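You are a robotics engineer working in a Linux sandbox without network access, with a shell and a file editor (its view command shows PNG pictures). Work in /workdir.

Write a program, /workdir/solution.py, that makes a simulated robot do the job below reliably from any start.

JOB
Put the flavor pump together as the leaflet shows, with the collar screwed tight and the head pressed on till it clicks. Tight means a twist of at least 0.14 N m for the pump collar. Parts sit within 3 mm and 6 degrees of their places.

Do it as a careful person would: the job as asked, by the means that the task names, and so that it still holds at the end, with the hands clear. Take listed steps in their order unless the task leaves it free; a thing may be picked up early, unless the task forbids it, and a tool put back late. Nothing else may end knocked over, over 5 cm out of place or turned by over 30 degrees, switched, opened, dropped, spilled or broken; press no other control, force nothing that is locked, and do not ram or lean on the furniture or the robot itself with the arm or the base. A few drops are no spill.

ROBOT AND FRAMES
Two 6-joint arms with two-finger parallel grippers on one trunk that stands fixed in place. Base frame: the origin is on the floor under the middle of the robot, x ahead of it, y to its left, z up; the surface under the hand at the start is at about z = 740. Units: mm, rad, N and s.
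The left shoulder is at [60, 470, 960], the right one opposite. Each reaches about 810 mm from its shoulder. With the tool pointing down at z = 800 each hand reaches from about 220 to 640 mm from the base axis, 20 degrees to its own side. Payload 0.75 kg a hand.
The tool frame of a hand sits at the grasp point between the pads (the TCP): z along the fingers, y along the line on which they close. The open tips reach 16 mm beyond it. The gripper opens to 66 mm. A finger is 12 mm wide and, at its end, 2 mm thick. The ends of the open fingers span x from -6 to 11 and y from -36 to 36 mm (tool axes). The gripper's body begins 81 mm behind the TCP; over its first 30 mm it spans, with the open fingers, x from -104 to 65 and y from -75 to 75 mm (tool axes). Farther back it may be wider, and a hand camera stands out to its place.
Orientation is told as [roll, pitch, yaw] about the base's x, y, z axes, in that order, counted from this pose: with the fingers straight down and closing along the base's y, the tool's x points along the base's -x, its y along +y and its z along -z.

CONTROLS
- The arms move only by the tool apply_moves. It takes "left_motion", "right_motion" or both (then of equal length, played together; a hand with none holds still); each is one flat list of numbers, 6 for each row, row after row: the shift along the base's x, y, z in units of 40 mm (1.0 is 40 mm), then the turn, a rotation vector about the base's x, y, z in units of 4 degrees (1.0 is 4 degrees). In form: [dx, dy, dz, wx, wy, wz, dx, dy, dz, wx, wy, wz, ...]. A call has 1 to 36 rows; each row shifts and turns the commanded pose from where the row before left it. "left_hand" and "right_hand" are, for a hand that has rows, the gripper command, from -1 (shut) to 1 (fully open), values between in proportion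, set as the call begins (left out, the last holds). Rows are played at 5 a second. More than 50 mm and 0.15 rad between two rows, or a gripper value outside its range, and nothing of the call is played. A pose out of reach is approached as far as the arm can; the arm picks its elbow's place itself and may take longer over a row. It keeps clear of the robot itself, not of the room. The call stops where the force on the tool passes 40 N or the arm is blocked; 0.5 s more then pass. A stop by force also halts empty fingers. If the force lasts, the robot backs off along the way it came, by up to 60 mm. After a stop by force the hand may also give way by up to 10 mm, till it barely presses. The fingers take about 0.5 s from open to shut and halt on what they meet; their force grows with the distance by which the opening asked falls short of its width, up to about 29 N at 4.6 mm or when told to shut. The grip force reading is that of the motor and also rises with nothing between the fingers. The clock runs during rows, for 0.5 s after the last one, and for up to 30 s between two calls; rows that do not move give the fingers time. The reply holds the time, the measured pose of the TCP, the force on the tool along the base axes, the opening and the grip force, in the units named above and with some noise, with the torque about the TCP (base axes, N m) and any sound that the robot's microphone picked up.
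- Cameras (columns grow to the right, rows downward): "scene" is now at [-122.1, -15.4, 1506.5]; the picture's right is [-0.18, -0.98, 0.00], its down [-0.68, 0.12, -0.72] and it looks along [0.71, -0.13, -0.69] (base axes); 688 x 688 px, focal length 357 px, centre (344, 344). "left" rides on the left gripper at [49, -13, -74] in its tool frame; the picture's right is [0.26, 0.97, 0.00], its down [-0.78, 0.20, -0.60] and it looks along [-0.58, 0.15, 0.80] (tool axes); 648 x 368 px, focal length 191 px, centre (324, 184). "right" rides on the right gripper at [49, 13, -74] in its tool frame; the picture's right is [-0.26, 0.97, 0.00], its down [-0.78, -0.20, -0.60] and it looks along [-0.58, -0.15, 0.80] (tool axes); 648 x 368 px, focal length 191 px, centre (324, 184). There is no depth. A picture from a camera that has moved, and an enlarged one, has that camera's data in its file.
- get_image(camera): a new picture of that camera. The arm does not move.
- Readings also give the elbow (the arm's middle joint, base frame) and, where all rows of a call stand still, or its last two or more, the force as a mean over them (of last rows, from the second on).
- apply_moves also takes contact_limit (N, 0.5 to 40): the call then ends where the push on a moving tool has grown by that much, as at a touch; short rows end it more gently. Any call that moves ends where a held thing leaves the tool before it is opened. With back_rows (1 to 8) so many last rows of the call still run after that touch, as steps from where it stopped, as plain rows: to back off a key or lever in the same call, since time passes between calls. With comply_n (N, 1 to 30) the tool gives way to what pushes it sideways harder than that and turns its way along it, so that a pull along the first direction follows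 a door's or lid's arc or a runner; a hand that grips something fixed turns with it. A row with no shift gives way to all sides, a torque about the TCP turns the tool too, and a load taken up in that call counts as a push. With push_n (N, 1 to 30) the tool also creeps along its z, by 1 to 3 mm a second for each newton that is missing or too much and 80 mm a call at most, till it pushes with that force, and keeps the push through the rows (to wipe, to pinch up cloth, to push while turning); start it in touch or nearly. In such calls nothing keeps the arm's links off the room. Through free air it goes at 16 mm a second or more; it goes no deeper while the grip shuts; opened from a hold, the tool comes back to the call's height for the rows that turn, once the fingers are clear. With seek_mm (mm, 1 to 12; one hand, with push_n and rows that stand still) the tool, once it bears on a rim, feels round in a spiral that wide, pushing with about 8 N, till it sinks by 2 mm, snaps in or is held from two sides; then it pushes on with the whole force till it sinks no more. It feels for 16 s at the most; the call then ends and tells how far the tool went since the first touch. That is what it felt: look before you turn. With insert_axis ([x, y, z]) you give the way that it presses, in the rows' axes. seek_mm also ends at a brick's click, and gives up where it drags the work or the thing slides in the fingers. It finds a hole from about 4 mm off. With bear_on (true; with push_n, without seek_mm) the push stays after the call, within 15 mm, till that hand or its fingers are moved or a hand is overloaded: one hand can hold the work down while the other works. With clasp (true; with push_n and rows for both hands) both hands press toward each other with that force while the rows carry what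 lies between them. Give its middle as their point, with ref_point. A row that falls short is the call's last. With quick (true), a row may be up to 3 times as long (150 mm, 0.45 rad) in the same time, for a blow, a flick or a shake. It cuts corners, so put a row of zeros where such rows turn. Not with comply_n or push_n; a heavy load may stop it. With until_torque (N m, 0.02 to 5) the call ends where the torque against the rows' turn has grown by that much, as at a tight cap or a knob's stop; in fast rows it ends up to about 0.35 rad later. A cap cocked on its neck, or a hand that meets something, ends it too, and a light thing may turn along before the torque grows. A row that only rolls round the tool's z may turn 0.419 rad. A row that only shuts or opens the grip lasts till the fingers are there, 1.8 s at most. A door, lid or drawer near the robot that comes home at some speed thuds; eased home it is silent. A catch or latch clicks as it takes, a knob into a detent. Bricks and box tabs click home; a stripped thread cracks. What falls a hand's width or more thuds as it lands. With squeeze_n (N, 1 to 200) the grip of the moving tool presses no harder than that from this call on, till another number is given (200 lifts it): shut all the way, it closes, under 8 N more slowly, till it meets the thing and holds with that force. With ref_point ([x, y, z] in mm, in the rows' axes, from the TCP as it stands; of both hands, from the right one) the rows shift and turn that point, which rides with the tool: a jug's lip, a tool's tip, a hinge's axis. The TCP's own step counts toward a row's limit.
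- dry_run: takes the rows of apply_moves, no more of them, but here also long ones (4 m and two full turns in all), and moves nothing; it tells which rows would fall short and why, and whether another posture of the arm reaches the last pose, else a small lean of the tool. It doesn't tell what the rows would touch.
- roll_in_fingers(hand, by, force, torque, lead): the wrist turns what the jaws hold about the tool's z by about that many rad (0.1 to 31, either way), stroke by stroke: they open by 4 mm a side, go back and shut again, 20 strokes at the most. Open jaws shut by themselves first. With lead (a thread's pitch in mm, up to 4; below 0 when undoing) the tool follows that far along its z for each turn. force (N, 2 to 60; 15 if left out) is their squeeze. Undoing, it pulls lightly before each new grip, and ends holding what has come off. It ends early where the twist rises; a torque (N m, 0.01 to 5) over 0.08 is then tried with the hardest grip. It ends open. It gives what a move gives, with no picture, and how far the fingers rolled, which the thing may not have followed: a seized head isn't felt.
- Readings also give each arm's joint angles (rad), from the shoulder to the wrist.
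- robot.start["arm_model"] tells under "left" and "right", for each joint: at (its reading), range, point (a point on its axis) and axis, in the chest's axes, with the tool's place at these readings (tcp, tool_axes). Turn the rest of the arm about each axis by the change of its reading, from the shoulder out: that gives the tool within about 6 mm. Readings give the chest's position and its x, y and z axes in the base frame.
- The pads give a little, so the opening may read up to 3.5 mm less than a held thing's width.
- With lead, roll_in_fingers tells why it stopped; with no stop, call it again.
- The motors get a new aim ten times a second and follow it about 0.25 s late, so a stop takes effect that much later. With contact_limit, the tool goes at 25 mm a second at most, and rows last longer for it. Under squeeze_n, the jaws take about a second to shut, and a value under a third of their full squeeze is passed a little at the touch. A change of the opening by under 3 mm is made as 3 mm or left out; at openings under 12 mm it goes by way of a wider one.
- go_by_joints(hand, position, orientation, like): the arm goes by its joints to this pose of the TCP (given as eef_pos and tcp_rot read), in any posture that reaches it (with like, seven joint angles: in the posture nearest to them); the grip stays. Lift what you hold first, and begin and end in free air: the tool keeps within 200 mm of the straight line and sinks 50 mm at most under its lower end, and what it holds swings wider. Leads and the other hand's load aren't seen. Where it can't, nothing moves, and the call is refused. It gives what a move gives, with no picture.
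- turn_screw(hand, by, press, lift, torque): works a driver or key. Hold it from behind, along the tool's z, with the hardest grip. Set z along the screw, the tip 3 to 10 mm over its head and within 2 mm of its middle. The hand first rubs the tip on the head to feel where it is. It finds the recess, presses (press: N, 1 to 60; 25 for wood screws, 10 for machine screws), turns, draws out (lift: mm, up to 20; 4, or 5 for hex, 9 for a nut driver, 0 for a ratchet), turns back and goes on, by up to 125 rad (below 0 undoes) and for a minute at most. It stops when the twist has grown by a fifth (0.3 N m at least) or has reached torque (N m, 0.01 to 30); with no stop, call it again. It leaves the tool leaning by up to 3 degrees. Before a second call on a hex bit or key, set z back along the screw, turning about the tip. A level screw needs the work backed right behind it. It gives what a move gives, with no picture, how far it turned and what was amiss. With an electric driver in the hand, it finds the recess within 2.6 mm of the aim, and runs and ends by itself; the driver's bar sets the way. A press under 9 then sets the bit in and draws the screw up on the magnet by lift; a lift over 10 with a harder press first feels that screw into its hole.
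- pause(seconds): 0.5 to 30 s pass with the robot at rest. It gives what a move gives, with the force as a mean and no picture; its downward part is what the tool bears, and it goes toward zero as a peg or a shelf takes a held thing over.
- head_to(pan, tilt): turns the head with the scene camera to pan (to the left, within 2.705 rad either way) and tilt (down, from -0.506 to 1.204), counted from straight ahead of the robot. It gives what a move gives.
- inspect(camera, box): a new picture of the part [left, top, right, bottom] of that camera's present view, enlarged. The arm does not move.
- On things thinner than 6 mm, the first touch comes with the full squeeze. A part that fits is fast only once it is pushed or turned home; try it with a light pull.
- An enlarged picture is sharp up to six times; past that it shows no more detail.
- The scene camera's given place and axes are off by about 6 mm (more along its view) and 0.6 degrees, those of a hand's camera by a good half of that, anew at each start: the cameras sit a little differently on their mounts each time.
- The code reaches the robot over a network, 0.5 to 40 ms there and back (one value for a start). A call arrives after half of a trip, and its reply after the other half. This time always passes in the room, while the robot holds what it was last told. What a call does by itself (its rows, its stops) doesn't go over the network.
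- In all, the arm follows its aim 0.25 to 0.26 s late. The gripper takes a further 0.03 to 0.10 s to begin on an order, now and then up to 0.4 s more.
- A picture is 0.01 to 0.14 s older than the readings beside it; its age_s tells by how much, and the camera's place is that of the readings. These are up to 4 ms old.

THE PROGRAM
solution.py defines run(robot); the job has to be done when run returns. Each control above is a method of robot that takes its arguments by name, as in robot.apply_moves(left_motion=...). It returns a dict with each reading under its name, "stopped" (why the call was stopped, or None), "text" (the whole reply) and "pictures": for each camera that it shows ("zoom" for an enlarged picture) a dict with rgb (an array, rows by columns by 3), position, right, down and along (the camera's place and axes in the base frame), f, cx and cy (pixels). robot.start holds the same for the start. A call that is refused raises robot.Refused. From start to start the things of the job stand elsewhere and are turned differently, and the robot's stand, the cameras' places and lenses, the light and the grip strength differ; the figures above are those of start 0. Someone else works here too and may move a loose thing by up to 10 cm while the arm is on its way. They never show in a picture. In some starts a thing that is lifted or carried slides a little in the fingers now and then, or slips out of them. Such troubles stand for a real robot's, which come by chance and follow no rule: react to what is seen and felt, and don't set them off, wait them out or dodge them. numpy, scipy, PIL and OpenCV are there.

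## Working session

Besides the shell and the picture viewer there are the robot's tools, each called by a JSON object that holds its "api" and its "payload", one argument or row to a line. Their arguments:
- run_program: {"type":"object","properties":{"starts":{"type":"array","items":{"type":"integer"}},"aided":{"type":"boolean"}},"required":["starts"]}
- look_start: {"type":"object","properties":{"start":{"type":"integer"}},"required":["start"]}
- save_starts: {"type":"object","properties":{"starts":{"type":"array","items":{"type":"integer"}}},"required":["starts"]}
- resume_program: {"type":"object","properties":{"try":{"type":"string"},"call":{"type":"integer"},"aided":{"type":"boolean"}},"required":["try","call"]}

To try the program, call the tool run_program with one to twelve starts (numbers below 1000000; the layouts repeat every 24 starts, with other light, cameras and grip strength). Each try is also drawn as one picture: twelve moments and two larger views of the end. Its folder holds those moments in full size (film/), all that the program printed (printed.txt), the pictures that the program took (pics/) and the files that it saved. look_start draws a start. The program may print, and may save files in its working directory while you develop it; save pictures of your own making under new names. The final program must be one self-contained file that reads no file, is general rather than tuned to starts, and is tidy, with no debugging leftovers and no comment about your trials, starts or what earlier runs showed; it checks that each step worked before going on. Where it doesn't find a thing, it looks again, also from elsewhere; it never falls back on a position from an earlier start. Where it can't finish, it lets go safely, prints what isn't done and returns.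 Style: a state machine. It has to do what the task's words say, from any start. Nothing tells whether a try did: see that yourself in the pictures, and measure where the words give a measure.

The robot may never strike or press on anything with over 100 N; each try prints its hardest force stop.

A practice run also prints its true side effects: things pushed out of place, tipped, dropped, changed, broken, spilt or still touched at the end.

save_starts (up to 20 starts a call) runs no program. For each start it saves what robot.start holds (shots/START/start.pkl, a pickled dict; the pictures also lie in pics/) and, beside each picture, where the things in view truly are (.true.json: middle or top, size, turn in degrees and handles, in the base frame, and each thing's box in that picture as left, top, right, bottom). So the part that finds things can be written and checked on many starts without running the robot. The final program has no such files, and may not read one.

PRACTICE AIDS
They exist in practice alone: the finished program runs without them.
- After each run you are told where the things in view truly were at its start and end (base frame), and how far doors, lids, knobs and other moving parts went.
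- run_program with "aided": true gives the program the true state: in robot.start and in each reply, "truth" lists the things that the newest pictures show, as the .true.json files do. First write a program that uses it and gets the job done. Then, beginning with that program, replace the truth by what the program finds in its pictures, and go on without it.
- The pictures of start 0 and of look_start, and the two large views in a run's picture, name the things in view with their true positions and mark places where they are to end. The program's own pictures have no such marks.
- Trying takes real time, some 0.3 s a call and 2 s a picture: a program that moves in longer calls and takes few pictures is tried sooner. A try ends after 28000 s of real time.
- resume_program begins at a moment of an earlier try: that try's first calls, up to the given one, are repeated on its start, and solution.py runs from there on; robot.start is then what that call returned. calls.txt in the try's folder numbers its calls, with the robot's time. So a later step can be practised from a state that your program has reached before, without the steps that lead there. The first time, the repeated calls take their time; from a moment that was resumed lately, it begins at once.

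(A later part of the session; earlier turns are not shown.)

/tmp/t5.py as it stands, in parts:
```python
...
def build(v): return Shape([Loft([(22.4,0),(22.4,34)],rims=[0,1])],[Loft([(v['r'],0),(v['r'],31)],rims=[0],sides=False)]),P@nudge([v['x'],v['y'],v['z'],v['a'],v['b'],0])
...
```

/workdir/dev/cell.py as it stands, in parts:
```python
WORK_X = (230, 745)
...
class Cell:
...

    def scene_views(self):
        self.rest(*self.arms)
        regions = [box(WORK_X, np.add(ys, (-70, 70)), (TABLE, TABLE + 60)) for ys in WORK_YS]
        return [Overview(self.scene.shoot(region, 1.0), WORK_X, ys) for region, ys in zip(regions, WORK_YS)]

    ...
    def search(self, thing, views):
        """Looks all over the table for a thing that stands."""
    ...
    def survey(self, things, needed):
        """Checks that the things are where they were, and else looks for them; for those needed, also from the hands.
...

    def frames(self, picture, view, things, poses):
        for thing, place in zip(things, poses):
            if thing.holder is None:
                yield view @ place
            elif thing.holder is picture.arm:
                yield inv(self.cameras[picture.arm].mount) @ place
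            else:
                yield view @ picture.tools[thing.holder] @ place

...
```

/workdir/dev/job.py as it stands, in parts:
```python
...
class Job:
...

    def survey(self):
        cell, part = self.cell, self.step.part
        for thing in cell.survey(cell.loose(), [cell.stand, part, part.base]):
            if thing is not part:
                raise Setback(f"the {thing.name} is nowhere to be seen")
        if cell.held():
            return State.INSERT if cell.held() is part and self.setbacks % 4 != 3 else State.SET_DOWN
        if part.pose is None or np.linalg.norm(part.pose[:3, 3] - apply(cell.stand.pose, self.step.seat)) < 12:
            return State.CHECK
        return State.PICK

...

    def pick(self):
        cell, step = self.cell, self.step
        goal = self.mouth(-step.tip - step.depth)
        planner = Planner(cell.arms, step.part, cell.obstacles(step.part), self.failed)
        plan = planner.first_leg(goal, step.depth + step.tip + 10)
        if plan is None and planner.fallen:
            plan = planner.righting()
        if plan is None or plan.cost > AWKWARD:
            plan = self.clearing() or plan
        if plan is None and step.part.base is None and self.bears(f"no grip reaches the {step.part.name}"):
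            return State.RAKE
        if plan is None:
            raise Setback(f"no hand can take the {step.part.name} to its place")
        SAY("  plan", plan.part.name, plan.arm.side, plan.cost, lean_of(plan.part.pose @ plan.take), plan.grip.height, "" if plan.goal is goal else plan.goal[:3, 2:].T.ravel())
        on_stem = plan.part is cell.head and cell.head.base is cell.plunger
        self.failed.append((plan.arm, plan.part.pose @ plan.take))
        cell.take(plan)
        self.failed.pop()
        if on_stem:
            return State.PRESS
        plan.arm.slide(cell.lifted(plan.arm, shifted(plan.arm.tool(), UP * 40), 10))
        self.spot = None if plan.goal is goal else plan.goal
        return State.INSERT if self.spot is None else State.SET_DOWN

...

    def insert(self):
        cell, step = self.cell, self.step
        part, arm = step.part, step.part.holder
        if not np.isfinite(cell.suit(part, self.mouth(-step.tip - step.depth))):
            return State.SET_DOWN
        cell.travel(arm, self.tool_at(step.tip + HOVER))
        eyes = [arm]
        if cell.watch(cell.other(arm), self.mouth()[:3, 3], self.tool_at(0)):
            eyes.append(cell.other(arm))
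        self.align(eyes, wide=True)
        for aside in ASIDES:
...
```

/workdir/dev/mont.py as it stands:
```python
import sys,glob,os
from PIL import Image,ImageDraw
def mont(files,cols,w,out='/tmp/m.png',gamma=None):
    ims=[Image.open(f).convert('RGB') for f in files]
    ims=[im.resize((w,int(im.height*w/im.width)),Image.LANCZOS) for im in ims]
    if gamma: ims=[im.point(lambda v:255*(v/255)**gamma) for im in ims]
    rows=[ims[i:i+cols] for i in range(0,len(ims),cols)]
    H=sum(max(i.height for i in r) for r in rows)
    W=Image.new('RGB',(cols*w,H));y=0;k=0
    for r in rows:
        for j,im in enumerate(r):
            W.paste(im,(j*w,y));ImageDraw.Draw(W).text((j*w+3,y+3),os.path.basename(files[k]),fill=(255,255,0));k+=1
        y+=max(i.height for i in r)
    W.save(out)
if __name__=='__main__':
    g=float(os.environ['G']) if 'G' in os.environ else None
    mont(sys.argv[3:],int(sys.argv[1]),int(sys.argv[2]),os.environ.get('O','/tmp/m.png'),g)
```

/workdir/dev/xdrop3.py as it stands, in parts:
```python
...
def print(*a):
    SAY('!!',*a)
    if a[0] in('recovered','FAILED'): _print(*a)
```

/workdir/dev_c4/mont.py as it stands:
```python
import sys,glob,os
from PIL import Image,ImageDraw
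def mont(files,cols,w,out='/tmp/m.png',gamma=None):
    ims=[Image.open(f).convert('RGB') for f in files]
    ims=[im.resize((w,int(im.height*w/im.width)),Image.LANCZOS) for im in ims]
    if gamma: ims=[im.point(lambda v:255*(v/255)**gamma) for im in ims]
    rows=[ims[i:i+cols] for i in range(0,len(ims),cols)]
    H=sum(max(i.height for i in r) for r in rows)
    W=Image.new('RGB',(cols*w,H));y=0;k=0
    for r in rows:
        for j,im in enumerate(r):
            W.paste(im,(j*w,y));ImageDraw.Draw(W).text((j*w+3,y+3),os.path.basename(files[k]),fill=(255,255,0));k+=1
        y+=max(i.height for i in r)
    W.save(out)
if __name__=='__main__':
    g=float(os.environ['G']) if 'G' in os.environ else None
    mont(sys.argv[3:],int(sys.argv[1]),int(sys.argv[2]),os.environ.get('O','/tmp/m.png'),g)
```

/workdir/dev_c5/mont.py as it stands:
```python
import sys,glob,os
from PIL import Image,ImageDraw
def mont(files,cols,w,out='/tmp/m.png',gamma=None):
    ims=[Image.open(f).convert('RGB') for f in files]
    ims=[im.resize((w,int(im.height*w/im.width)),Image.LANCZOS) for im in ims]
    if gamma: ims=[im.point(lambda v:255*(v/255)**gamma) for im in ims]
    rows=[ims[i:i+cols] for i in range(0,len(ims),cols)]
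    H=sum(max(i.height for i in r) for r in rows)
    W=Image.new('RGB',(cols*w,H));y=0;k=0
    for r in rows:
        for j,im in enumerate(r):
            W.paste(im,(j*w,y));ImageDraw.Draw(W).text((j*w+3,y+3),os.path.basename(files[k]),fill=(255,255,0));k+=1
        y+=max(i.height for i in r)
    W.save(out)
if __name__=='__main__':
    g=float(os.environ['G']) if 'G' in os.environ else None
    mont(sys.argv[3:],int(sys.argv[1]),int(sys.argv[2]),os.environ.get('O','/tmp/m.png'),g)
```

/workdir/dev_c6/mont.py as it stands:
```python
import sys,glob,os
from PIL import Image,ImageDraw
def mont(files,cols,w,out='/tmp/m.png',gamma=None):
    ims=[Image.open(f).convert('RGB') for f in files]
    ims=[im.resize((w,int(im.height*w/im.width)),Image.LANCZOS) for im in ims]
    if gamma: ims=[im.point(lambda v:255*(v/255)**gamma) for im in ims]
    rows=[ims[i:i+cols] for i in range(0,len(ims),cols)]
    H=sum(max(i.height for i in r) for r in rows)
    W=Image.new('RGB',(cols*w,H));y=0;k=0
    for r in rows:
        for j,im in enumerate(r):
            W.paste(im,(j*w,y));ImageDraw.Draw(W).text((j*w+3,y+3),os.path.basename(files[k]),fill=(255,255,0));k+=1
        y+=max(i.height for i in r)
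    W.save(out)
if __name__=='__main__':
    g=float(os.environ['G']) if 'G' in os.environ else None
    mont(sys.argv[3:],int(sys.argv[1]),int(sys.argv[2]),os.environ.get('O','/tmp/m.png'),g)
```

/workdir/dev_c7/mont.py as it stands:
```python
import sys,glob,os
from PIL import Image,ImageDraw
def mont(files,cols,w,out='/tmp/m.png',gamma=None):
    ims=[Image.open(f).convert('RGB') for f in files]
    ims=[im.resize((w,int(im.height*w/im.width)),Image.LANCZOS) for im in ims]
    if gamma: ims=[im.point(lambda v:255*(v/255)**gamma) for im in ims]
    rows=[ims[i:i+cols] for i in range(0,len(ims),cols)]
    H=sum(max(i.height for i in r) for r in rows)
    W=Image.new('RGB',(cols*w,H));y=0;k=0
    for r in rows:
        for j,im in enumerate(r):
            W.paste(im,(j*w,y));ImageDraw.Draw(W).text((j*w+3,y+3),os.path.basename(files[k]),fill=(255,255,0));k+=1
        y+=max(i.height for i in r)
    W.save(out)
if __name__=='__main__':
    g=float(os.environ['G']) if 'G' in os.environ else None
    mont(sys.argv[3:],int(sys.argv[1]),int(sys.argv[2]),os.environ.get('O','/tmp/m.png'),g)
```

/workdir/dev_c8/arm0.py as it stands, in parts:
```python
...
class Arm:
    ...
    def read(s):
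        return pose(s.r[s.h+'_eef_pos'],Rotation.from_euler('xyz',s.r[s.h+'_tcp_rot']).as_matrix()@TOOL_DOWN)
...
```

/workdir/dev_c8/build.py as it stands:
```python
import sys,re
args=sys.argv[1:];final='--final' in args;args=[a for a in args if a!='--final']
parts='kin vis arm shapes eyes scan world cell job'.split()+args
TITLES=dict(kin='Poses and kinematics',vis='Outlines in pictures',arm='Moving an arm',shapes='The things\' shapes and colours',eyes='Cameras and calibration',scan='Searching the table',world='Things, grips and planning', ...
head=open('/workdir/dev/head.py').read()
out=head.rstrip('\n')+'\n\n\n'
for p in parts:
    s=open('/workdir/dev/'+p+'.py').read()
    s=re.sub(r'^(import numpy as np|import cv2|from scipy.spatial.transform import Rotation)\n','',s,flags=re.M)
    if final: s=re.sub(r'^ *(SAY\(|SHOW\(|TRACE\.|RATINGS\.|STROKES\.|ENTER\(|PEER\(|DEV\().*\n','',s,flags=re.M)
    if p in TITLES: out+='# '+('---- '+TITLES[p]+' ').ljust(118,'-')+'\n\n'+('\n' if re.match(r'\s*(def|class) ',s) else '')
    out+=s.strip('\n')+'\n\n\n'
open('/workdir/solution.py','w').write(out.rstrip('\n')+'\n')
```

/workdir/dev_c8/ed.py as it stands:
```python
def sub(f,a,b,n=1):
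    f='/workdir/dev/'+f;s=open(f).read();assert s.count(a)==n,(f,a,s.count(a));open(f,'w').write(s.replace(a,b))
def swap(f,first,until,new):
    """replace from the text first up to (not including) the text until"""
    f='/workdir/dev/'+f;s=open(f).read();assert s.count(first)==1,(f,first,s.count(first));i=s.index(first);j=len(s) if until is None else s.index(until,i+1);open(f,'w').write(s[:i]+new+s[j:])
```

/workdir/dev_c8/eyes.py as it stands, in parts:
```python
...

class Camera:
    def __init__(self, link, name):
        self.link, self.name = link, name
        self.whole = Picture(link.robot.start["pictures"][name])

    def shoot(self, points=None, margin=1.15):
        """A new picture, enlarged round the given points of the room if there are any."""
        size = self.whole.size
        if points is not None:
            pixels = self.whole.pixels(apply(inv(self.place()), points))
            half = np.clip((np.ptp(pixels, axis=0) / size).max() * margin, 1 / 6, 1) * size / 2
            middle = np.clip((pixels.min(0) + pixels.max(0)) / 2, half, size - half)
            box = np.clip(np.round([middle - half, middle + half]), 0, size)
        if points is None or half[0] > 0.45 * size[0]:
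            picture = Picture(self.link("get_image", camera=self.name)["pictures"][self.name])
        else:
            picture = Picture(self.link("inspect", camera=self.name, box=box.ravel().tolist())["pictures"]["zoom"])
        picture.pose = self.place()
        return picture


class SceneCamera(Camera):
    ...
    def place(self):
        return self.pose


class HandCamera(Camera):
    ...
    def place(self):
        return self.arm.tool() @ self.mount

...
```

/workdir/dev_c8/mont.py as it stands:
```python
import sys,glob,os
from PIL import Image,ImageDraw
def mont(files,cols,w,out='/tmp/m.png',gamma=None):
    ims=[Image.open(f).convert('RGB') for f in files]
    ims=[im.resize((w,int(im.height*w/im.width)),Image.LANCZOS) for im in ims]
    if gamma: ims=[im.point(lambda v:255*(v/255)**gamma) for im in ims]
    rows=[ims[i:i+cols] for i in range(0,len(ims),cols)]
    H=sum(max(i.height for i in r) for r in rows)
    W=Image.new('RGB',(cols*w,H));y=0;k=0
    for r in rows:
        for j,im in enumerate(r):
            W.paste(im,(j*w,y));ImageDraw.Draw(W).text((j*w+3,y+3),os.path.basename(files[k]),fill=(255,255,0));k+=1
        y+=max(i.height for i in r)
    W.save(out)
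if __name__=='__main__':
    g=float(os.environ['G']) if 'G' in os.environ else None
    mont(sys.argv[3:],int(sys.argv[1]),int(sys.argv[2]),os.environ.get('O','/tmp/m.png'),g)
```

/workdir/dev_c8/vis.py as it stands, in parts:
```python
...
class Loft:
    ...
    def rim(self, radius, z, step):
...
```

```bash
cd /workdir; grep -n -i -E "trial|earlier run|start [0-9]|layout|debug|todo|truth|open\(|pickle|sleep|SAY|TRACE" cand_044.py; sed -n 1,20p cand_044.py; sed -n 128,300p cand_044.py
```

```text
2162:        """Puts down what is held, on a free spot or else right below, takes the hands away and says what is left."""
"""Puts the flavor pump together.

The state machine Job, at the end of this file, first calibrates arms and cameras on the stand. For each step of the
leaflet it then finds the part, picks it, brings it over its place under the eyes of both hands, lowers it by feel and
checks that it sits. The collar is screwed till it resists and the head is pressed till it clicks. Things are found by
fitting their outlines to the pictures. Lengths are in mm and angles in rad; a pose is a 4 x 4 matrix.
"""
from contextlib import suppress
from enum import Enum, auto
from itertools import product, zip_longest
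from operator import itemgetter

import cv2
import numpy as np
from scipy.optimize import least_squares
from scipy.spatial.transform import Rotation


# ---- Poses and kinematics --------------------------------------------------------------------------------------------

        bend = np.arccos(bend)
        heading = np.arctan2(d[1], d[0])
        lean = np.arccos(d[2] / span) - np.arctan2(self.fore * np.sin(bend), self.upper + self.fore * np.cos(bend))
        m = (about(2, heading) @ about(1, lean + bend)).T @ tool[:3, :3]
        pitch = np.arccos(np.clip(m[2, 2], -1, 1))
        a, b = np.arctan2(m[1, 2], m[0, 2]), np.arctan2(m[2, 1], -m[2, 0])
        return np.array([s * heading, lean - self.crook, bend + self.crook, s * a, pitch, s * b])


# ---- Outlines in pictures --------------------------------------------------------------------------------------------


def unit(vectors):
    return vectors / np.maximum(np.linalg.norm(vectors, axis=-1, keepdims=True), 1e-9)


def nudge(x):
    """Small rigid motion: three shifts and a rotation vector."""
    return pose(x[:3], turn(x[3:6]))


class Loft:
    """Body swept along z. Its section is a core rectangle grown by the profile's radius."""

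    def __init__(self, profile, rims=(), core=(0, 0), at=(0, 0, 0), axes=None, sides=True):
        self.profile = np.array(profile, float)
        self.rims = [self.profile[i] for i in rims]
        self.core = np.array(core, float)
        self.frame = pose(at, axes)
        self.sides = sides

    def holds(self, points, margin):
        p = apply(inv(self.frame), points)
        radius, z = self.profile.T
        out = np.maximum(np.abs(p[..., :2]) - self.core, 0)
        return ((p[..., 2] > z[0] + margin) & (p[..., 2] < z[-1] - margin)
                & (np.hypot(out[..., 0], out[..., 1]) < np.interp(p[..., 2], z, radius) - margin))

    def distance(self, points):
        p = apply(inv(self.frame), points)
        radius, z = self.profile.T
        out = np.maximum(np.abs(p[..., :2]) - self.core, 0)
        beside = np.hypot(out[..., 0], out[..., 1]) - np.interp(p[..., 2], z, radius)
        beyond = np.maximum(z[0] - p[..., 2], p[..., 2] - z[-1])
        return np.hypot(np.maximum(beside, 0), np.maximum(beyond, 0)) + np.minimum(np.maximum(beside, beyond), 0)

    def skin(self, step):
        radius, z = self.profile.T
        levels = np.linspace(z[0], z[-1], int((z[-1] - z[0]) / step) + 2)
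        return apply(self.frame, np.vstack([self.rim(np.interp(h, z, radius), h, step)[0] for h in levels]))

    def rim(self, radius, z, step):
        count = 4 * int(np.ceil(max(np.pi * radius / 2 / step, 2)))
        a = (np.arange(count) + 0.5) * 2 * np.pi / count
        out = np.column_stack([np.cos(a), np.sin(a)])
        points, normals = [out * radius + np.sign(out) * self.core], [out]
        for k in (0, 1):
            count = int(2 * self.core[1 - k] / step)
            run = ((np.arange(count) + 0.5) / max(count, 1) * 2 - 1) * self.core[1 - k]
            for s in (-1, 1):
                out = np.tile(np.eye(2)[k] * s, (count, 1))
                points.append(out * (self.core[k] + radius) + np.outer(run, np.eye(2)[1 - k]))
                normals.append(out)
        points, normals = np.vstack(points), np.vstack(normals)
        return (np.column_stack([points, np.full(len(points), z)]),
                np.column_stack([-normals[:, 1], normals[:, 0], np.zeros(len(points))]))

    def flanks(self, eye, step):
        for (r0, z0), (r1, z1) in zip(self.profile[:-1], self.profile[1:]):
            count = int(np.hypot(r1 - r0, z1 - z0) / step + 0.5)
            if z1 - z0 < 0.2 or not count:
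                continue
            t = (np.arange(count) + 0.5) / count
            for corner in {(sx * self.core[0], sy * self.core[1]) for sx in (-1, 1) for sy in (-1, 1)}:
                d = eye[:2] - corner
                cosine = (r0 + (r1 - r0) / (z1 - z0) * (eye[2] - z0)) / max(np.hypot(*d), 1e-6)
                for s in (-1, 1) if abs(cosine) < 1 else ():
                    a = np.arctan2(d[1], d[0]) + s * np.arccos(cosine)
                    out = np.array([np.cos(a), np.sin(a)])
                    if (out * corner >= 0).all():
                        way = np.append(out * (r1 - r0), z1 - z0)
                        yield (np.append(corner + out * r0, z0) + np.outer(t, way),
                               np.tile(way / np.linalg.norm(way), (count, 1)))

    def edges(self, eye, step):
        found = [self.rim(r, z, step) for r, z in self.rims]
        if self.sides:
            found += self.flanks(apply(inv(self.frame), eye), step)
        return [(apply(self.frame, p), t @ self.frame[:3, :3].T) for p, t in found]


class Sphere(Loft):
    def __init__(self, radius):
        a = np.linspace(0, np.pi, 9)
        super().__init__(np.column_stack([np.sin(a), 1 - np.cos(a)]) * radius)
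        self.radius = radius

    def edges(self, eye, step):
        way = eye - UP * self.radius
        axes = np.linalg.svd(way[None])[2][[1, 2, 0]].T
        points, tangents = self.rim(self.radius * (1 + 0.5 * self.radius ** 2 / (way @ way)), 0, step)
        return [(points @ axes.T + UP * self.radius, tangents @ axes.T)]


class Shape:
    """Solids less hollows. A clear shape hides nothing else, and its linings show through it."""

    def __init__(self, solids, hollows=(), clear=False, linings=()):
        self.solids, self.hollows, self.clear, self.linings = solids, hollows, clear, linings
        self.skin = np.vstack([solid.skin(8) for solid in solids])
        self.middle = (self.skin.min(0) + self.skin.max(0)) / 2
        self.radius = np.linalg.norm(self.skin - self.middle, axis=1).max()
        spots = np.random.default_rng(0).uniform(self.skin.min(0), self.skin.max(0), (2000, 3))
        self.inside = spots[self.distance(spots) < -2][:20]

    def distance(self, points):
        return np.min([solid.distance(points) for solid in self.solids], axis=0)

    def holds(self, points, margin=0.0):
        inside = np.any([s.holds(points, margin) for s in self.solids], axis=0)
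        for hollow in self.hollows:
            inside &= ~hollow.holds(points, -margin - 0.01)
        return inside

    def hides(self, points, eye, margin=0.25):
        ways = eye - points
        lengths = np.linalg.norm(ways, axis=1)[:, None]
        steps = np.minimum(np.cumsum(np.linspace(0.7, 6.0, 70)), lengths) / lengths
        return self.holds(points[:, None] + steps[..., None] * ways[:, None], margin).any(1)

    def edges(self, eye, step):
        found = [e for loft in [*self.solids, *self.hollows] for e in loft.edges(eye, step)]
        points, tangents = np.vstack([p for p, _ in found]), np.vstack([t for _, t in found])
        seen = ~self.hides(points, eye)
        found = [(points[seen], tangents[seen]), *(e for loft in self.linings for e in loft.edges(eye, step))]
        return np.vstack([p for p, _ in found]), np.vstack([t for _, t in found])


class Picture:
    def __init__(self, data):
        self.rgb = data["rgb"]
        self.f, self.centre = data["f"], np.array([data["cx"], data["cy"]]) - 0.5
        u, _, vt = np.linalg.svd(np.array([data["right"], data["down"], data["along"]]).T)
        self.pose = pose(data["position"], u @ vt)
        self.size = np.array(self.rgb.shape[1::-1])
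        self.blocked = np.zeros(self.rgb.shape[:2], np.uint8)
        r, g, b = np.moveaxis(np.log(self.rgb.astype(np.float32) + 25), 2, 0)
        self.tone = cv2.GaussianBlur(np.dstack([(r + g + b) / 3, r - g, g - b]), (0, 0), 0.8)
        self.maps = {}

    def pixels(self, points):
        """Pixels of points given in the camera's frame."""
        return self.centre + self.f * points[..., :2] / np.maximum(points[..., 2:], 1.0)

    def hull(self, points):
        return cv2.convexHull(np.clip(self.pixels(points), -3e4, 3e4).astype(np.int32))

    def sample(self, pixels):
        pixels = pixels.astype(np.float32)
        return cv2.remap(self.tone, pixels[..., 0], pixels[..., 1], cv2.INTER_LINEAR, borderMode=cv2.BORDER_REPLICATE)

    def contour(self, shape, frame, spacing=6.0):
        """Edge points of a shape at frame in the camera, with their pixels and normals."""
        eye = inv(frame)[:3, 3]
        points, tangents = shape.edges(eye, spacing * max(np.linalg.norm(eye), 60) / self.f)
        seen = apply(frame, points)
        pixels = self.pixels(seen)
        run = self.pixels(apply(frame, points + 0.05 * tangents)) - pixels
        keep = (seen[:, 2] > 15) & (np.linalg.norm(run, axis=1) * seen[:, 2] > 0.01 * self.f)
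        return points[keep], pixels[keep], unit(run[keep]) @ [[0, 1], [-1, 0]]

    def outline(self, shape, frame, screens=()):
        """The part of the contour that is in the picture and that neither mask nor screens hide."""
```

```bash
cd /workdir/dev; python3 - <<'EOF'
exec(open('/workdir/dev/ed.py').read())
sub('head.py','''checks that it sits. The collar is screwed till it resists and the head is pressed till it clicks. Things are found by
fitting their outlines to the pictures. Lengths are in mm and angles in rad; a pose is a 4 x 4 matrix.
''','''checks that it sits. The collar is screwed till it resists and the head is pressed till it clicks. A part that was
moved or has fallen is sought again and, where one grip won't do, raked nearer or put down and taken anew. Things are
found by fitting their outlines to the pictures. Lengths are in mm and angles in rad; a pose is a 4 x 4 matrix.
''')
sub('vis.py','''class Picture:
''','''class Picture:
    """A camera's picture. tone: its log brightness and colours. blocked: the pixels that the hands hide."""

''')
sub('eyes.py','''class Camera:
''','''class Camera:
    """Takes pictures and gives them the calibrated pose that its place() tells."""

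''')
sub('cell.py','''    def scene_views(self):
''','''    def scene_views(self):
        """The table from the scene camera, with the arms out of the way."""
''')
sub('cell.py','''    def frames(self, picture, view, things, poses):
''','''    def frames(self, picture, view, things, poses):
        """The poses of things, held or not, in the frame of a picture's camera."""
''')
sub('job.py','''    def survey(self):
''','''    def survey(self):
        """Looks over the table, and goes on with the step from where its part is."""
''')
sub('job.py','''    def pick(self):
''','''    def pick(self):
        """Plans the carry and takes the step's part, or first a part that is in its way."""
''')
sub('job.py','''    def insert(self):
''','''    def insert(self):
        """Lines the held part up over its mouth and lowers it, trying a little aside where it meets the rim."""
''')
EOF
python3 build.py --final; cd ..; awk 'length>120' solution.py; python3 -c "import solution"; cp solution.py cand_044.py; cp -r dev dev_c9
```

```text
(no output)
```

{"api": "run_program", "payload": {
  "starts": [244,246,250,251,252,253,264,265,266,273],
  "aided": false
}}

```text
start 244: the program ran to its end; ended at 1377 s after 911 calls; force stops 0; side effects: none; picture: runs/044_start244/film.png
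truly, at the start (base frame, mm): pump stand middle [505.0, -16.0, 755.0], turned -60.0 degrees; square pump jar middle [624.0, 132.0, 792.0], turned -64.0 degrees; pump barrel middle [618.0, -237.0, 801.0], turned -109.0 degrees; return spring middle [601.0, -284.0, 781.0], turned -109.0 degrees; pump plunger middle [586.0, -326.0, 800.0], turned -109.0 degrees; dose ring middle [565.0, -157.0, 747.0], turned -115.0 degrees; dosing cup middle [434.0, 162.0, 766.0], turned -111.0 degrees; pump collar middle [495.0, 251.0, 757.0], turned -74.0 degrees; pump head middle [352.0, -268.0, 754.0], turned -5.0 degrees; drying block middle [595.0, -303.0, 757.0], turned -109.0 degrees
truly, at the end (base frame, mm): pump stand middle [505.0, -16.0, 755.0], turned -60.0 degrees; square pump jar middle [541.0, 5.0, 800.0], turned -61.0 degrees; pump barrel middle [541.0, 5.0, 814.0], turned -132.0 degrees; pump plunger middle [540.0, 4.0, 886.0], turned -122.0 degrees; dose ring middle [541.0, 5.0, 880.0], turned -74.0 degrees; dosing cup middle [476.0, -34.0, 786.0], turned -172.0 degrees; pump collar middle [541.0, 5.0, 856.0], turned -36.0 degrees; pump head middle [512.0, -13.0, 924.0], turned -59.0 degrees; hub cap middle [468.0, 445.0, 748.0], turned -90.0 degrees; wing nut middle [463.0, 515.0, 750.0], turned -20.0 degrees; crank grip middle [543.0, 460.0, 760.0], turned -90.0 degrees; wing nut middle [463.0, 590.0, 750.0], turned -70.0 degrees; drying block middle [595.0, -303.0, 757.0], turned -109.0 degrees; churn crank middle [545.0, 562.0, 754.0], turned -85.0 degrees; churn bridge middle [628.0, 515.0, 746.0], turned -93.0 degrees
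The pump is put together.

start 246: the program ran to its end; ended at 1510 s after 994 calls; force stops 0; side effects: none; picture: runs/044_start246/film.png
truly, at the start (base frame, mm): pump stand middle [502.0, -62.0, 755.0], turned -75.0 degrees; square pump jar middle [580.0, 80.0, 792.0], turned -77.0 degrees; pump barrel middle [572.0, -224.0, 801.0], turned -94.0 degrees; return spring middle [568.0, -274.0, 781.0], turned -94.0 degrees; pump plunger middle [565.0, -319.0, 800.0], turned -94.0 degrees; dose ring middle [402.0, -190.0, 747.0], turned -87.0 degrees; dosing cup middle [360.0, 42.0, 766.0], turned -77.0 degrees; pump collar middle [542.0, 237.0, 757.0], turned -124.0 degrees; pump head middle [429.0, -300.0, 754.0], turned -29.0 degrees; drying block middle [567.0, -294.0, 757.0], turned -94.0 degrees
truly, at the end (base frame, mm): pump stand middle [502.0, -63.0, 755.0], turned -75.0 degrees; square pump jar middle [543.0, -52.0, 800.0], turned -75.0 degrees; pump barrel middle [543.0, -51.0, 814.0], turned -123.0 degrees; pump plunger middle [542.0, -51.0, 886.0], turned -115.0 degrees; dose ring middle [543.0, -51.0, 880.0], turned 7.0 degrees; dosing cup middle [468.0, -73.0, 786.0], turned -98.0 degrees; pump collar middle [543.0, -52.0, 856.0], turned 141.0 degrees; pump head middle [510.0, -60.0, 922.0], turned -75.0 degrees; hub cap middle [468.0, 445.0, 748.0], turned -90.0 degrees; wing nut middle [463.0, 515.0, 750.0], turned -20.0 degrees; crank grip middle [543.0, 460.0, 760.0], turned -90.0 degrees; drying block middle [568.0, -294.0, 757.0], turned -94.0 degrees; wing nut middle [463.0, 590.0, 750.0], turned -70.0 degrees; churn crank middle [545.0, 562.0, 754.0], turned -85.0 degrees; churn bridge middle [628.0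, 515.0, 746.0], turned -93.0 degrees
Setback: the jar isn't where it was
The pump is put together.

start 250: the program ran to its end; ended at 1403 s after 992 calls; force stops 0; side effects: none; picture: runs/044_start250/film.png
truly, at the start (base frame, mm): pump stand middle [477.0, -46.0, 755.0], turned -91.0 degrees; square pump jar middle [641.0, 66.0, 792.0], turned -74.0 degrees; pump barrel middle [673.0, -198.0, 801.0], turned -118.0 degrees; return spring middle [649.0, -242.0, 781.0], turned -118.0 degrees; pump plunger middle [629.0, -282.0, 800.0], turned -118.0 degrees; dose ring middle [523.0, -166.0, 747.0], turned -71.0 degrees; dosing cup middle [445.0, 143.0, 766.0], turned -93.0 degrees; pump collar middle [503.0, 237.0, 757.0], turned -114.0 degrees; pump head middle [358.0, -239.0, 754.0], turned -40.0 degrees; drying block middle [640.0, -260.0, 757.0], turned -118.0 degrees
truly, at the end (base frame, mm): pump stand middle [477.0, -46.0, 755.0], turned -91.0 degrees; square pump jar middle [520.0, -47.0, 800.0], turned -92.0 degrees; pump barrel middle [520.0, -47.0, 814.0], turned -94.0 degrees; pump plunger middle [519.0, -47.0, 886.0], turned -73.0 degrees; dose ring middle [520.0, -47.0, 880.0], turned -116.0 degrees; dosing cup middle [442.0, -45.0, 786.0], turned -149.0 degrees; pump collar middle [520.0, -47.0, 856.0], turned -76.0 degrees; pump head middle [486.0, -46.0, 922.0], turned -91.0 degrees; hub cap middle [468.0, 445.0, 748.0], turned -90.0 degrees; wing nut middle [463.0, 515.0, 750.0], turned -20.0 degrees; crank grip middle [543.0, 460.0, 760.0], turned -90.0 degrees; wing nut middle [463.0, 590.0, 750.0], turned -70.0 degrees; churn crank middle [545.0, 562.0, 754.0], turned -85.0 degrees; churn bridge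 middle [628.0, 515.0, 746.0], turned -93.0 degrees; drying block middle [639.0, -260.0, 757.0], turned -117.0 degrees
The pump is put together.

start 251: the program ran to its end; ended at 1770 s after 1144 calls; force stops 0; side effects: none; picture: runs/044_start251/film.png
truly, at the start (base frame, mm): pump stand middle [563.0, -48.0, 755.0], turned -66.0 degrees; square pump jar middle [669.0, 111.0, 792.0], turned -50.0 degrees; pump barrel middle [568.0, -197.0, 801.0], turned -59.0 degrees; return spring middle [594.0, -240.0, 781.0], turned -59.0 degrees; pump plunger middle [617.0, -279.0, 800.0], turned -59.0 degrees; dose ring middle [397.0, -82.0, 747.0], turned -123.0 degrees; dosing cup middle [482.0, 180.0, 766.0], turned -68.0 degrees; pump collar middle [661.0, 208.0, 757.0], turned -76.0 degrees; pump head middle [424.0, -331.0, 754.0], turned -15.0 degrees; drying block middle [604.0, -257.0, 757.0], turned -59.0 degrees; hub cap middle [468.0, 445.0, 748.0], turned -90.0 degrees
truly, at the end (base frame, mm): pump stand middle [563.0, -48.0, 755.0], turned -66.0 degrees; square pump jar middle [602.0, -32.0, 800.0], turned -68.0 degrees; pump barrel middle [602.0, -31.0, 814.0], turned -90.0 degrees; pump plunger middle [601.0, -32.0, 886.0], turned -86.0 degrees; dose ring middle [601.0, -31.0, 880.0], turned 147.0 degrees; dosing cup middle [532.0, -63.0, 786.0], turned -146.0 degrees; pump collar middle [602.0, -32.0, 856.0], turned -124.0 degrees; pump head middle [571.0, -45.0, 922.0], turned -66.0 degrees; hub cap middle [468.0, 445.0, 748.0], turned -90.0 degrees; wing nut middle [463.0, 515.0, 750.0], turned -20.0 degrees; crank grip middle [543.0, 460.0, 760.0], turned -90.0 degrees; wing nut middle [463.0, 590.0, 750.0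], turned -70.0 degrees; churn crank middle [545.0, 562.0, 754.0], turned -85.0 degrees; drying block middle [604.0, -257.0, 757.0], turned -58.0 degrees; churn bridge middle [628.0, 515.0, 746.0], turned -93.0 degrees
Setback: the right arm was stopped
The pump is put together.

start 252: the program ran to its end; ended at 1380 s after 964 calls; force stops 0; side effects: none; picture: runs/044_start252/film.png
truly, at the start (base frame, mm): pump stand middle [483.0, -82.0, 755.0], turned -94.0 degrees; square pump jar middle [576.0, 109.0, 792.0], turned -97.0 degrees; pump barrel middle [624.0, -226.0, 801.0], turned -82.0 degrees; return spring middle [631.0, -275.0, 781.0], turned -82.0 degrees; pump plunger middle [638.0, -320.0, 800.0], turned -82.0 degrees; dose ring middle [554.0, -212.0, 747.0], turned -82.0 degrees; dosing cup middle [452.0, 121.0, 766.0], turned -121.0 degrees; pump collar middle [539.0, 216.0, 757.0], turned -69.0 degrees; pump head middle [398.0, -260.0, 754.0], turned 17.0 degrees; drying block middle [634.0, -295.0, 757.0], turned -82.0 degrees
truly, at the end (base frame, mm): pump stand middle [483.0, -82.0, 755.0], turned -94.0 degrees; square pump jar middle [524.0, -85.0, 800.0], turned -95.0 degrees; pump barrel middle [525.0, -85.0, 814.0], turned -67.0 degrees; return spring middle [525.0, -85.0, 830.0], turned -40.0 degrees; pump plunger middle [524.0, -85.0, 886.0], turned -46.0 degrees; dose ring middle [525.0, -85.0, 880.0], turned -117.0 degrees; dosing cup middle [449.0, -80.0, 786.0], turned 173.0 degrees; pump collar middle [524.0, -85.0, 856.0], turned -45.0 degrees; pump head middle [491.0, -83.0, 922.0], turned -94.0 degrees; hub cap middle [468.0, 445.0, 748.0], turned -90.0 degrees; wing nut middle [463.0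, 515.0, 750.0], turned -20.0 degrees; crank grip middle [543.0, 460.0, 760.0], turned -90.0 degrees; wing nut middle [463.0, 590.0, 750.0], turned -70.0 degrees; churn crank middle [545.0, 562.0, 754.0], turned -85.0 degrees; drying block middle [633.0, -295.0, 757.0], turned -81.0 degrees; churn bridge middle [628.0, 515.0, 746.0], turned -93.0 degrees
The pump is put together.

start 253: the program ran to its end; ended at 1526 s after 1047 calls; force stops 0; side effects: none; picture: runs/044_start253/film.png
truly, at the start (base frame, mm): pump stand middle [498.0, -54.0, 755.0], turned -96.0 degrees; square pump jar middle [621.0, 117.0, 792.0], turned -62.0 degrees; pump barrel middle [586.0, -230.0, 801.0], turned -98.0 degrees; return spring middle [579.0, -280.0, 781.0], turned -98.0 degrees; pump plunger middle [572.0, -324.0, 800.0], turned -98.0 degrees; dose ring middle [485.0, -196.0, 747.0], turned -120.0 degrees; dosing cup middle [540.0, 123.0, 766.0], turned -102.0 degrees; pump collar middle [543.0, 253.0, 757.0], turned -121.0 degrees; pump head middle [464.0, -288.0, 754.0], turned -20.0 degrees; drying block middle [576.0, -300.0, 757.0], turned -98.0 degrees
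truly, at the end (base frame, mm): pump stand middle [498.0, -54.0, 755.0], turned -96.0 degrees; square pump jar middle [540.0, -59.0, 800.0], turned -96.0 degrees; pump barrel middle [540.0, -59.0, 814.0], turned -36.0 degrees; valve ball middle [540.0, -59.0, 803.0], turned -84.0 degrees; return spring middle [540.0, -59.0, 830.0], turned -30.0 degrees; pump plunger middle [539.0, -59.0, 886.0], turned -34.0 degrees; dose ring middle [539.0, -59.0, 880.0], turned -57.0 degrees; dosing cup middle [464.0, -51.0, 786.0], turned -77.0 degrees; pump collar middle [540.0, -59.0, 856.0], turned -168.0 degrees; pump head middle [506.0, -56.0, 922.0], turned -96.0 degrees; hub cap middle [468.0, 445.0, 748.0], turned -90.0 degrees; wing nut middle [463.0, 515.0, 750.0], turned -20.0 degrees; crank grip middle [543.0, 460.0, 760.0], turned -90.0 degrees; wing nut middle [463.0, 590.0, 750.0], turned -70.0 degrees; drying block middle [575.0, -301.0, 757.0], turned -97.0 degrees; churn crank middle [545.0, 562.0, 754.0], turned -85.0 degrees
Setback: the cup isn't where it was
The pump is put together.

start 264: the program ran to its end; ended at 1445 s after 950 calls; force stops 0; side effects: none; picture: runs/044_start264/film.png
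truly, at the start (base frame, mm): pump stand middle [537.0, 1.0, 755.0], turned -89.0 degrees; square pump jar middle [621.0, 121.0, 792.0], turned -82.0 degrees; pump barrel middle [565.0, -218.0, 801.0], turned -62.0 degrees; return spring middle [589.0, -262.0, 781.0], turned -62.0 degrees; pump plunger middle [610.0, -302.0, 800.0], turned -62.0 degrees; dose ring middle [406.0, -75.0, 747.0], turned -78.0 degrees; dosing cup middle [458.0, 155.0, 766.0], turned -104.0 degrees; pump collar middle [537.0, 179.0, 757.0], turned -117.0 degrees; pump head middle [383.0, -293.0, 754.0], turned -10.0 degrees; drying block middle [598.0, -279.0, 757.0], turned -62.0 degrees
truly, at the end (base frame, mm): pump stand middle [537.0, 1.0, 755.0], turned -89.0 degrees; square pump jar middle [579.0, 2.0, 800.0], turned -89.0 degrees; pump barrel middle [580.0, 2.0, 814.0], turned -128.0 degrees; pump plunger middle [579.0, 3.0, 886.0], turned -107.0 degrees; dose ring middle [580.0, 3.0, 880.0], turned -160.0 degrees; dosing cup middle [503.0, 1.0, 786.0], turned -73.0 degrees; pump collar middle [579.0, 2.0, 856.0], turned -76.0 degrees; pump head middle [545.0, 2.0, 922.0], turned -89.0 degrees; hub cap middle [468.0, 445.0, 748.0], turned -90.0 degrees; wing nut middle [463.0, 515.0, 750.0], turned -20.0 degrees; crank grip middle [543.0, 460.0, 760.0], turned -90.0 degrees; wing nut middle [463.0, 590.0, 750.0], turned -70.0 degrees; churn crank middle [545.0, 562.0, 754.0], turned -85.0 degrees; drying block middle [598.0, -281.0, 757.0], turned -62.0 degrees; churn bridge middle [628.0, 515.0, 746.0], turned -93.0 degrees; churn tub middle [513.0, 750.0, 828.0], turned -90.0 degrees
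The pump is put together.

start 265: the program ran to its end; ended at 1381 s after 960 calls; force stops 0; side effects: none; picture: runs/044_start265/film.png
truly, at the start (base frame, mm): pump stand middle [500.0, -46.0, 755.0], turned -112.0 degrees; square pump jar middle [580.0, 109.0, 792.0], turned -79.0 degrees; pump barrel middle [572.0, -201.0, 801.0], turned -59.0 degrees; return spring middle [598.0, -244.0, 781.0], turned -59.0 degrees; pump plunger middle [621.0, -282.0, 800.0], turned -59.0 degrees; dose ring middle [347.0, -132.0, 747.0], turned -117.0 degrees; dosing cup middle [490.0, 106.0, 766.0], turned -90.0 degrees; pump collar middle [547.0, 199.0, 757.0], turned -126.0 degrees; pump head middle [419.0, -275.0, 754.0], turned 6.0 degrees; hub cap middle [468.0, 445.0, 748.0], turned -90.0 degrees; drying block middle [608.0, -261.0, 757.0], turned -59.0 degrees
truly, at the end (base frame, mm): pump stand middle [500.0, -46.0, 755.0], turned -112.0 degrees; square pump jar middle [539.0, -62.0, 800.0], turned -114.0 degrees; pump barrel middle [539.0, -63.0, 814.0], turned -3.0 degrees; pump plunger middle [538.0, -62.0, 886.0], turned -16.0 degrees; dose ring middle [539.0, -62.0, 880.0], turned 156.0 degrees; dosing cup middle [467.0, -33.0, 786.0], turned -152.0 degrees; pump collar middle [539.0, -62.0, 856.0], turned -90.0 degrees; pump head middle [507.0, -49.0, 922.0], turned -112.0 degrees; hub cap middle [468.0, 445.0, 748.0], turned -90.0 degrees; wing nut middle [463.0, 515.0, 750.0], turned -20.0 degrees; crank grip middle [543.0, 460.0, 760.0], turned -90.0 degrees; wing nut middle [463.0, 590.0, 750.0], turned -70.0 degrees; churn crank middle [545.0, 562.0, 754.0], turned -85.0 degrees; drying block middle [607.0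, -261.0, 757.0], turned -59.0 degrees; churn bridge middle [628.0, 515.0, 746.0], turned -93.0 degrees
The pump is put together.

start 266: the program ran to its end; ended at 1508 s after 1047 calls; force stops 0; side effects: none; picture: runs/044_start266/film.png
truly, at the start (base frame, mm): pump stand middle [526.0, -78.0, 755.0], turned -77.0 degrees; square pump jar middle [647.0, 117.0, 792.0], turned -85.0 degrees; pump barrel middle [608.0, -201.0, 801.0], turned -93.0 degrees; return spring middle [605.0, -251.0, 781.0], turned -93.0 degrees; pump plunger middle [602.0, -296.0, 800.0], turned -93.0 degrees; dose ring middle [366.0, -107.0, 747.0], turned -75.0 degrees; dosing cup middle [393.0, 69.0, 766.0], turned -63.0 degrees; pump collar middle [471.0, 122.0, 757.0], turned -104.0 degrees; pump head middle [481.0, -354.0, 754.0], turned -4.0 degrees; drying block middle [604.0, -271.0, 757.0], turned -93.0 degrees
truly, at the end (base frame, mm): pump stand middle [526.0, -78.0, 755.0], turned -78.0 degrees; square pump jar middle [567.0, -69.0, 800.0], turned -169.0 degrees; pump barrel middle [567.0, -69.0, 814.0], turned -72.0 degrees; valve ball middle [567.0, -69.0, 803.0], turned 161.0 degrees; return spring middle [567.0, -69.0, 830.0], turned -48.0 degrees; pump plunger middle [567.0, -69.0, 886.0], turned -48.0 degrees; dose ring middle [567.0, -70.0, 881.0], turned -13.0 degrees; dosing cup middle [493.0, -86.0, 786.0], turned -114.0 degrees; pump collar middle [567.0, -69.0, 856.0], turned -33.0 degrees; pump head middle [534.0, -75.0, 923.0], turned -78.0 degrees; hub cap middle [468.0, 445.0, 748.0], turned -90.0 degrees; wing nut middle [463.0, 515.0, 750.0], turned -20.0 degrees; crank grip middle [543.0, 460.0, 760.0], turned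 -90.0 degrees; wing nut middle [463.0, 590.0, 750.0], turned -70.0 degrees; churn crank middle [545.0, 562.0, 754.0], turned -85.0 degrees; drying block middle [603.0, -272.0, 757.0], turned -93.0 degrees
The pump is put together.

start 273: the program ran to its end; ended at 2544 s after 1415 calls; force stops 0; side effects: none; picture: runs/044_start273/film.png
truly, at the start (base frame, mm): pump stand middle [569.0, -60.0, 755.0], turned -82.0 degrees; square pump jar middle [477.0, 62.0, 792.0], turned -99.0 degrees; pump barrel middle [563.0, -200.0, 801.0], turned -81.0 degrees; return spring middle [570.0, -249.0, 781.0], turned -81.0 degrees; pump plunger middle [577.0, -294.0, 800.0], turned -81.0 degrees; dose ring middle [468.0, -157.0, 747.0], turned -127.0 degrees; dosing cup middle [381.0, 34.0, 766.0], turned -68.0 degrees; pump collar middle [573.0, 93.0, 757.0], turned -125.0 degrees; pump head middle [491.0, -357.0, 754.0], turned 5.0 degrees; drying block middle [573.0, -269.0, 757.0], turned -81.0 degrees
truly, at the end (base frame, mm): pump stand middle [569.0, -60.0, 755.0], turned -82.0 degrees; square pump jar middle [611.0, -54.0, 800.0], turned -172.0 degrees; pump barrel middle [611.0, -54.0, 814.0], turned -31.0 degrees; pump plunger middle [610.0, -54.0, 886.0], turned -18.0 degrees; dose ring middle [611.0, -54.0, 880.0], turned -59.0 degrees; dosing cup middle [535.0, -64.0, 786.0], turned -68.0 degrees; pump collar middle [611.0, -54.0, 856.0], turned -55.0 degrees; pump head middle [577.0, -58.0, 922.0], turned -82.0 degrees; hub cap middle [468.0, 445.0, 748.0], turned -90.0 degrees; wing nut middle [463.0, 515.0, 750.0], turned -20.0 degrees; crank grip middle [543.0, 460.0, 760.0], turned -90.0 degrees; wing nut middle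 [463.0, 590.0, 750.0], turned -70.0 degrees; drying block middle [574.0, -269.0, 757.0], turned -81.0 degrees; churn crank middle [545.0, 562.0, 754.0], turned -85.0 degrees; churn bridge middle [628.0, 515.0, 746.0], turned -93.0 degrees
Setback: the stand isn't where it should be
Setback: the stand isn't where it should be
Setback: the stand isn't where it should be
Setback: the jar isn't where it was
Setback: the plunger isn't in its place
Setback: no grip reaches the plunger
Setback: no hand can get at the plunger
Setback: no grip reaches the plunger
Setback: no hand can get at the plunger
The pump is put together.
```

```bash
cd /workdir
cat runs/044_start273/printed.txt; ls runs/044_start273 ; ls runs/044_start273/pics | grep png | wc -l; grep -v apply_moves runs/044_start273/calls.txt | awk '{printf "%s:%s ", $1, substr($4,1,2)}' | cut -c1-1500
```

```text
Setback: the stand isn't where it should be
Setback: the stand isn't where it should be
Setback: the stand isn't where it should be
Setback: the jar isn't where it was
Setback: the plunger isn't in its place
Setback: no grip reaches the plunger
Setback: no hand can get at the plunger
Setback: no grip reaches the plunger
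Setback: no hand can get at the plunger
The pump is put together.
calls.txt
film
film.png
pics
printed.txt
solution.py
242
1:go 2:go 5:in 6:in 7:in 9:ge 11:ge 13:ge 15:ge 18:ge 20:ge 22:ge 24:ge 26:in 27:in 28:in 29:in 30:in 31:in 35:in 38:ge 67:in 68:in 72:in 73:in 74:go 75:go 79:in 80:in 81:in 86:ge 87:in 93:in 94:in 95:go 96:go 100:in 101:in 102:in 107:ge 108:in 112:in 113:in 114:go 115:go 119:in 120:in 121:in 126:ge 140:in 141:in 142:in 147:in 148:go 149:go 152:in 153:in 154:in 158:in 161:in 164:in 168:in 171:in 174:in 179:in 182:ge 212:ge 213:in 222:in 223:in 261:in 262:in 265:in 266:in 267:in 271:in 272:in 275:in 297:ge 298:in 302:in 303:in 343:in 344:in 347:in 348:in 349:in 353:in 354:in 357:in 392:in 393:in 397:in 398:in 411:in 414:in 415:in 416:in 420:ge 421:in 424:in 446:in 447:in 451:in 452:in 473:in 476:in 477:in 478:in 481:ge 482:in 485:in 503:in 504:in 516:in 517:in 544:in 545:in 546:go 547:go 550:in 551:in 552:in 557:in 560:in 563:in 566:ge 569:ge 572:ge 577:ge 580:ge 583:ge 588:in 591:in 594:in 597:in 600:in 603:in 604:go 605:go 607:in 608:in 609:in 612:in 615:in 618:in 621:ge 624:ge 627:ge 632:ge 635:ge 638:ge 643:in 646:in 649:in 652:in 655:in 658:in 659:go 660:go 662:in 663:in 664:in 667:in 670:in 673:in 676:ge 679:ge 682:ge 687:ge 690:ge 693:ge 698:in 701:in 704:in 707:in 710:in 713:in 718:in 721:in 724:in 728:in 731:in 734:in 739:in 742:in 745:in 750:in 753:in 756:in 761:in 764:in 767:in 772:in 773:in 776:in 777:in 778:in 782:in 785:in 816:in 828:in 829:in 830:in 835:in 838:in 873:in 874:in 884:in 885:in 921:in 922:in 927:in 930:in 959:in 1002:in 1040:in 1086:in 1129:in 1174:
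```

View /workdir/runs/044_start273/film.png

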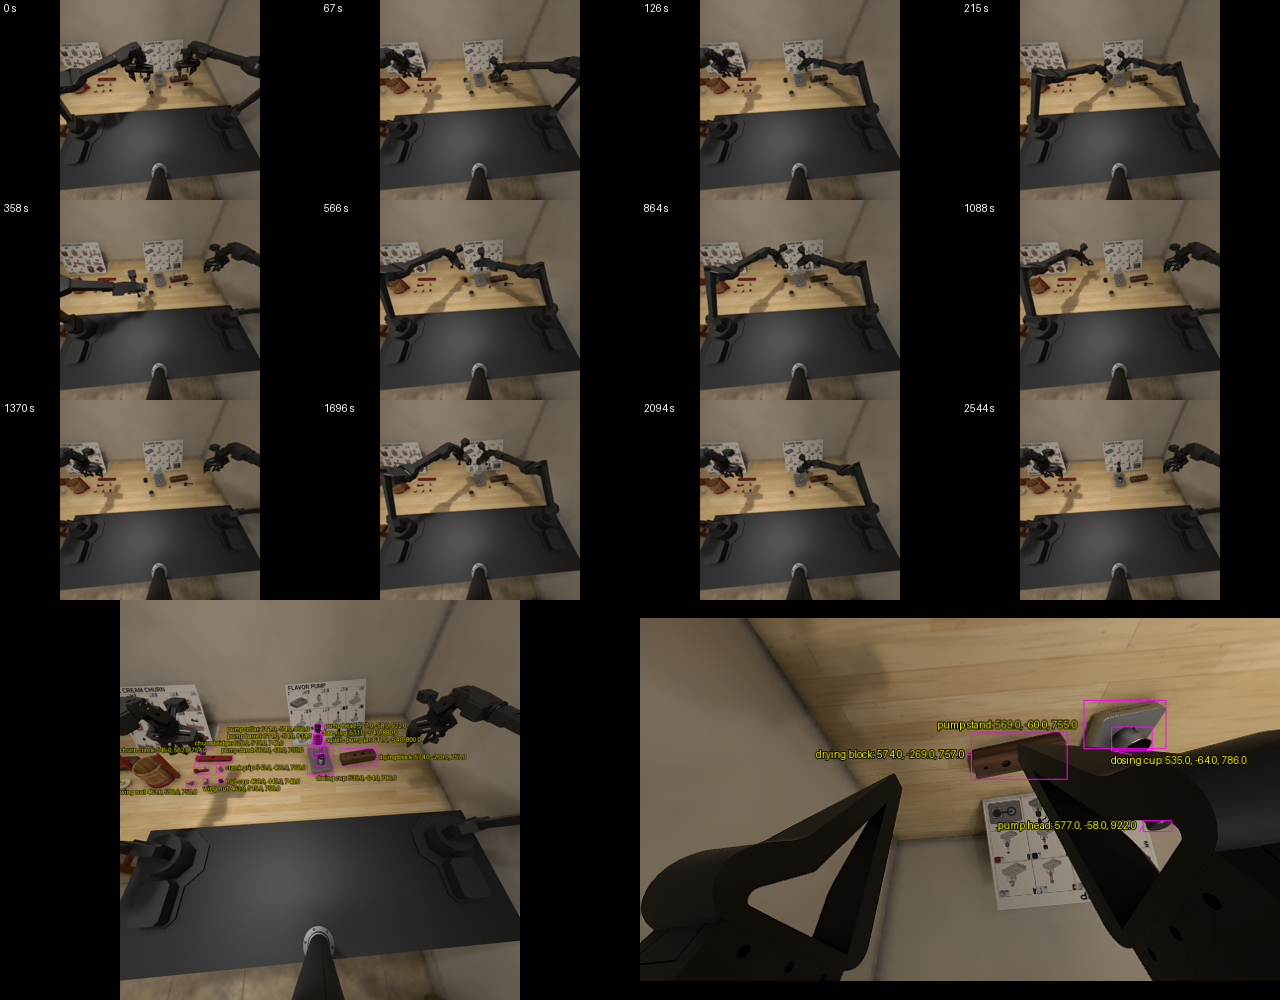

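```bash
cd /workdir; ls runs/044_start273/pics | grep png | sed -n '14,30p;100,112p' | tr '\n' ' '; python3 - <<'EOF'
import re
L=[l.split() for l in open('/workdir/runs/044_start273/calls.txt')]
P=[int(l[0]) for l in L if l[3] in('inspect','get_image')]
for c in (67,68,72,73,86,87,93,94,107,108,112,113,147,544,545): print(c,P.index(c)+1,end='; ')
EOF
```

```text
032_right.png 034_zoom.png 036_zoom.png 037_zoom.png 038_zoom.png 039_zoom.png 040_zoom.png 045_zoom.png 049_right.png 084_zoom.png 085_zoom.png 090_zoom.png 091_zoom.png 098_zoom.png 099_zoom.png 100_zoom.png 1020_zoom.png 215_right.png 247_right.png 248_zoom.png 257_zoom.png 258_zoom.png 298_zoom.png 299_zoom.png 303_zoom.png 304_zoom.png 305_zoom.png 309_zoom.png 310_zoom.png 313_zoom.png 67 20; 68 21; 72 22; 73 23; 86 27; 87 28; 93 29; 94 30; 107 34; 108 35; 112 36; 113 37; 147 45; 544 107; 545 108; 
```

```bash
cd /workdir/runs/044_start273/pics; F=($(ls *.png | sort -n)); echo ${#F[@]}; n=$(printf "%s\n" "${F[@]}" | grep -c "^000"); sel=""; for i in 20 21 22 23 29 30 45 107 108; do sel="$sel ${F[$((i-1+n))]}"; done; echo $sel; G=0.7 python3 /workdir/dev/mont.py 3 520 $sel
```

```text
242
084_zoom.png 085_zoom.png 090_zoom.png 091_zoom.png 114_zoom.png 115_zoom.png 174_zoom.png 592_zoom.png 593_zoom.png
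```

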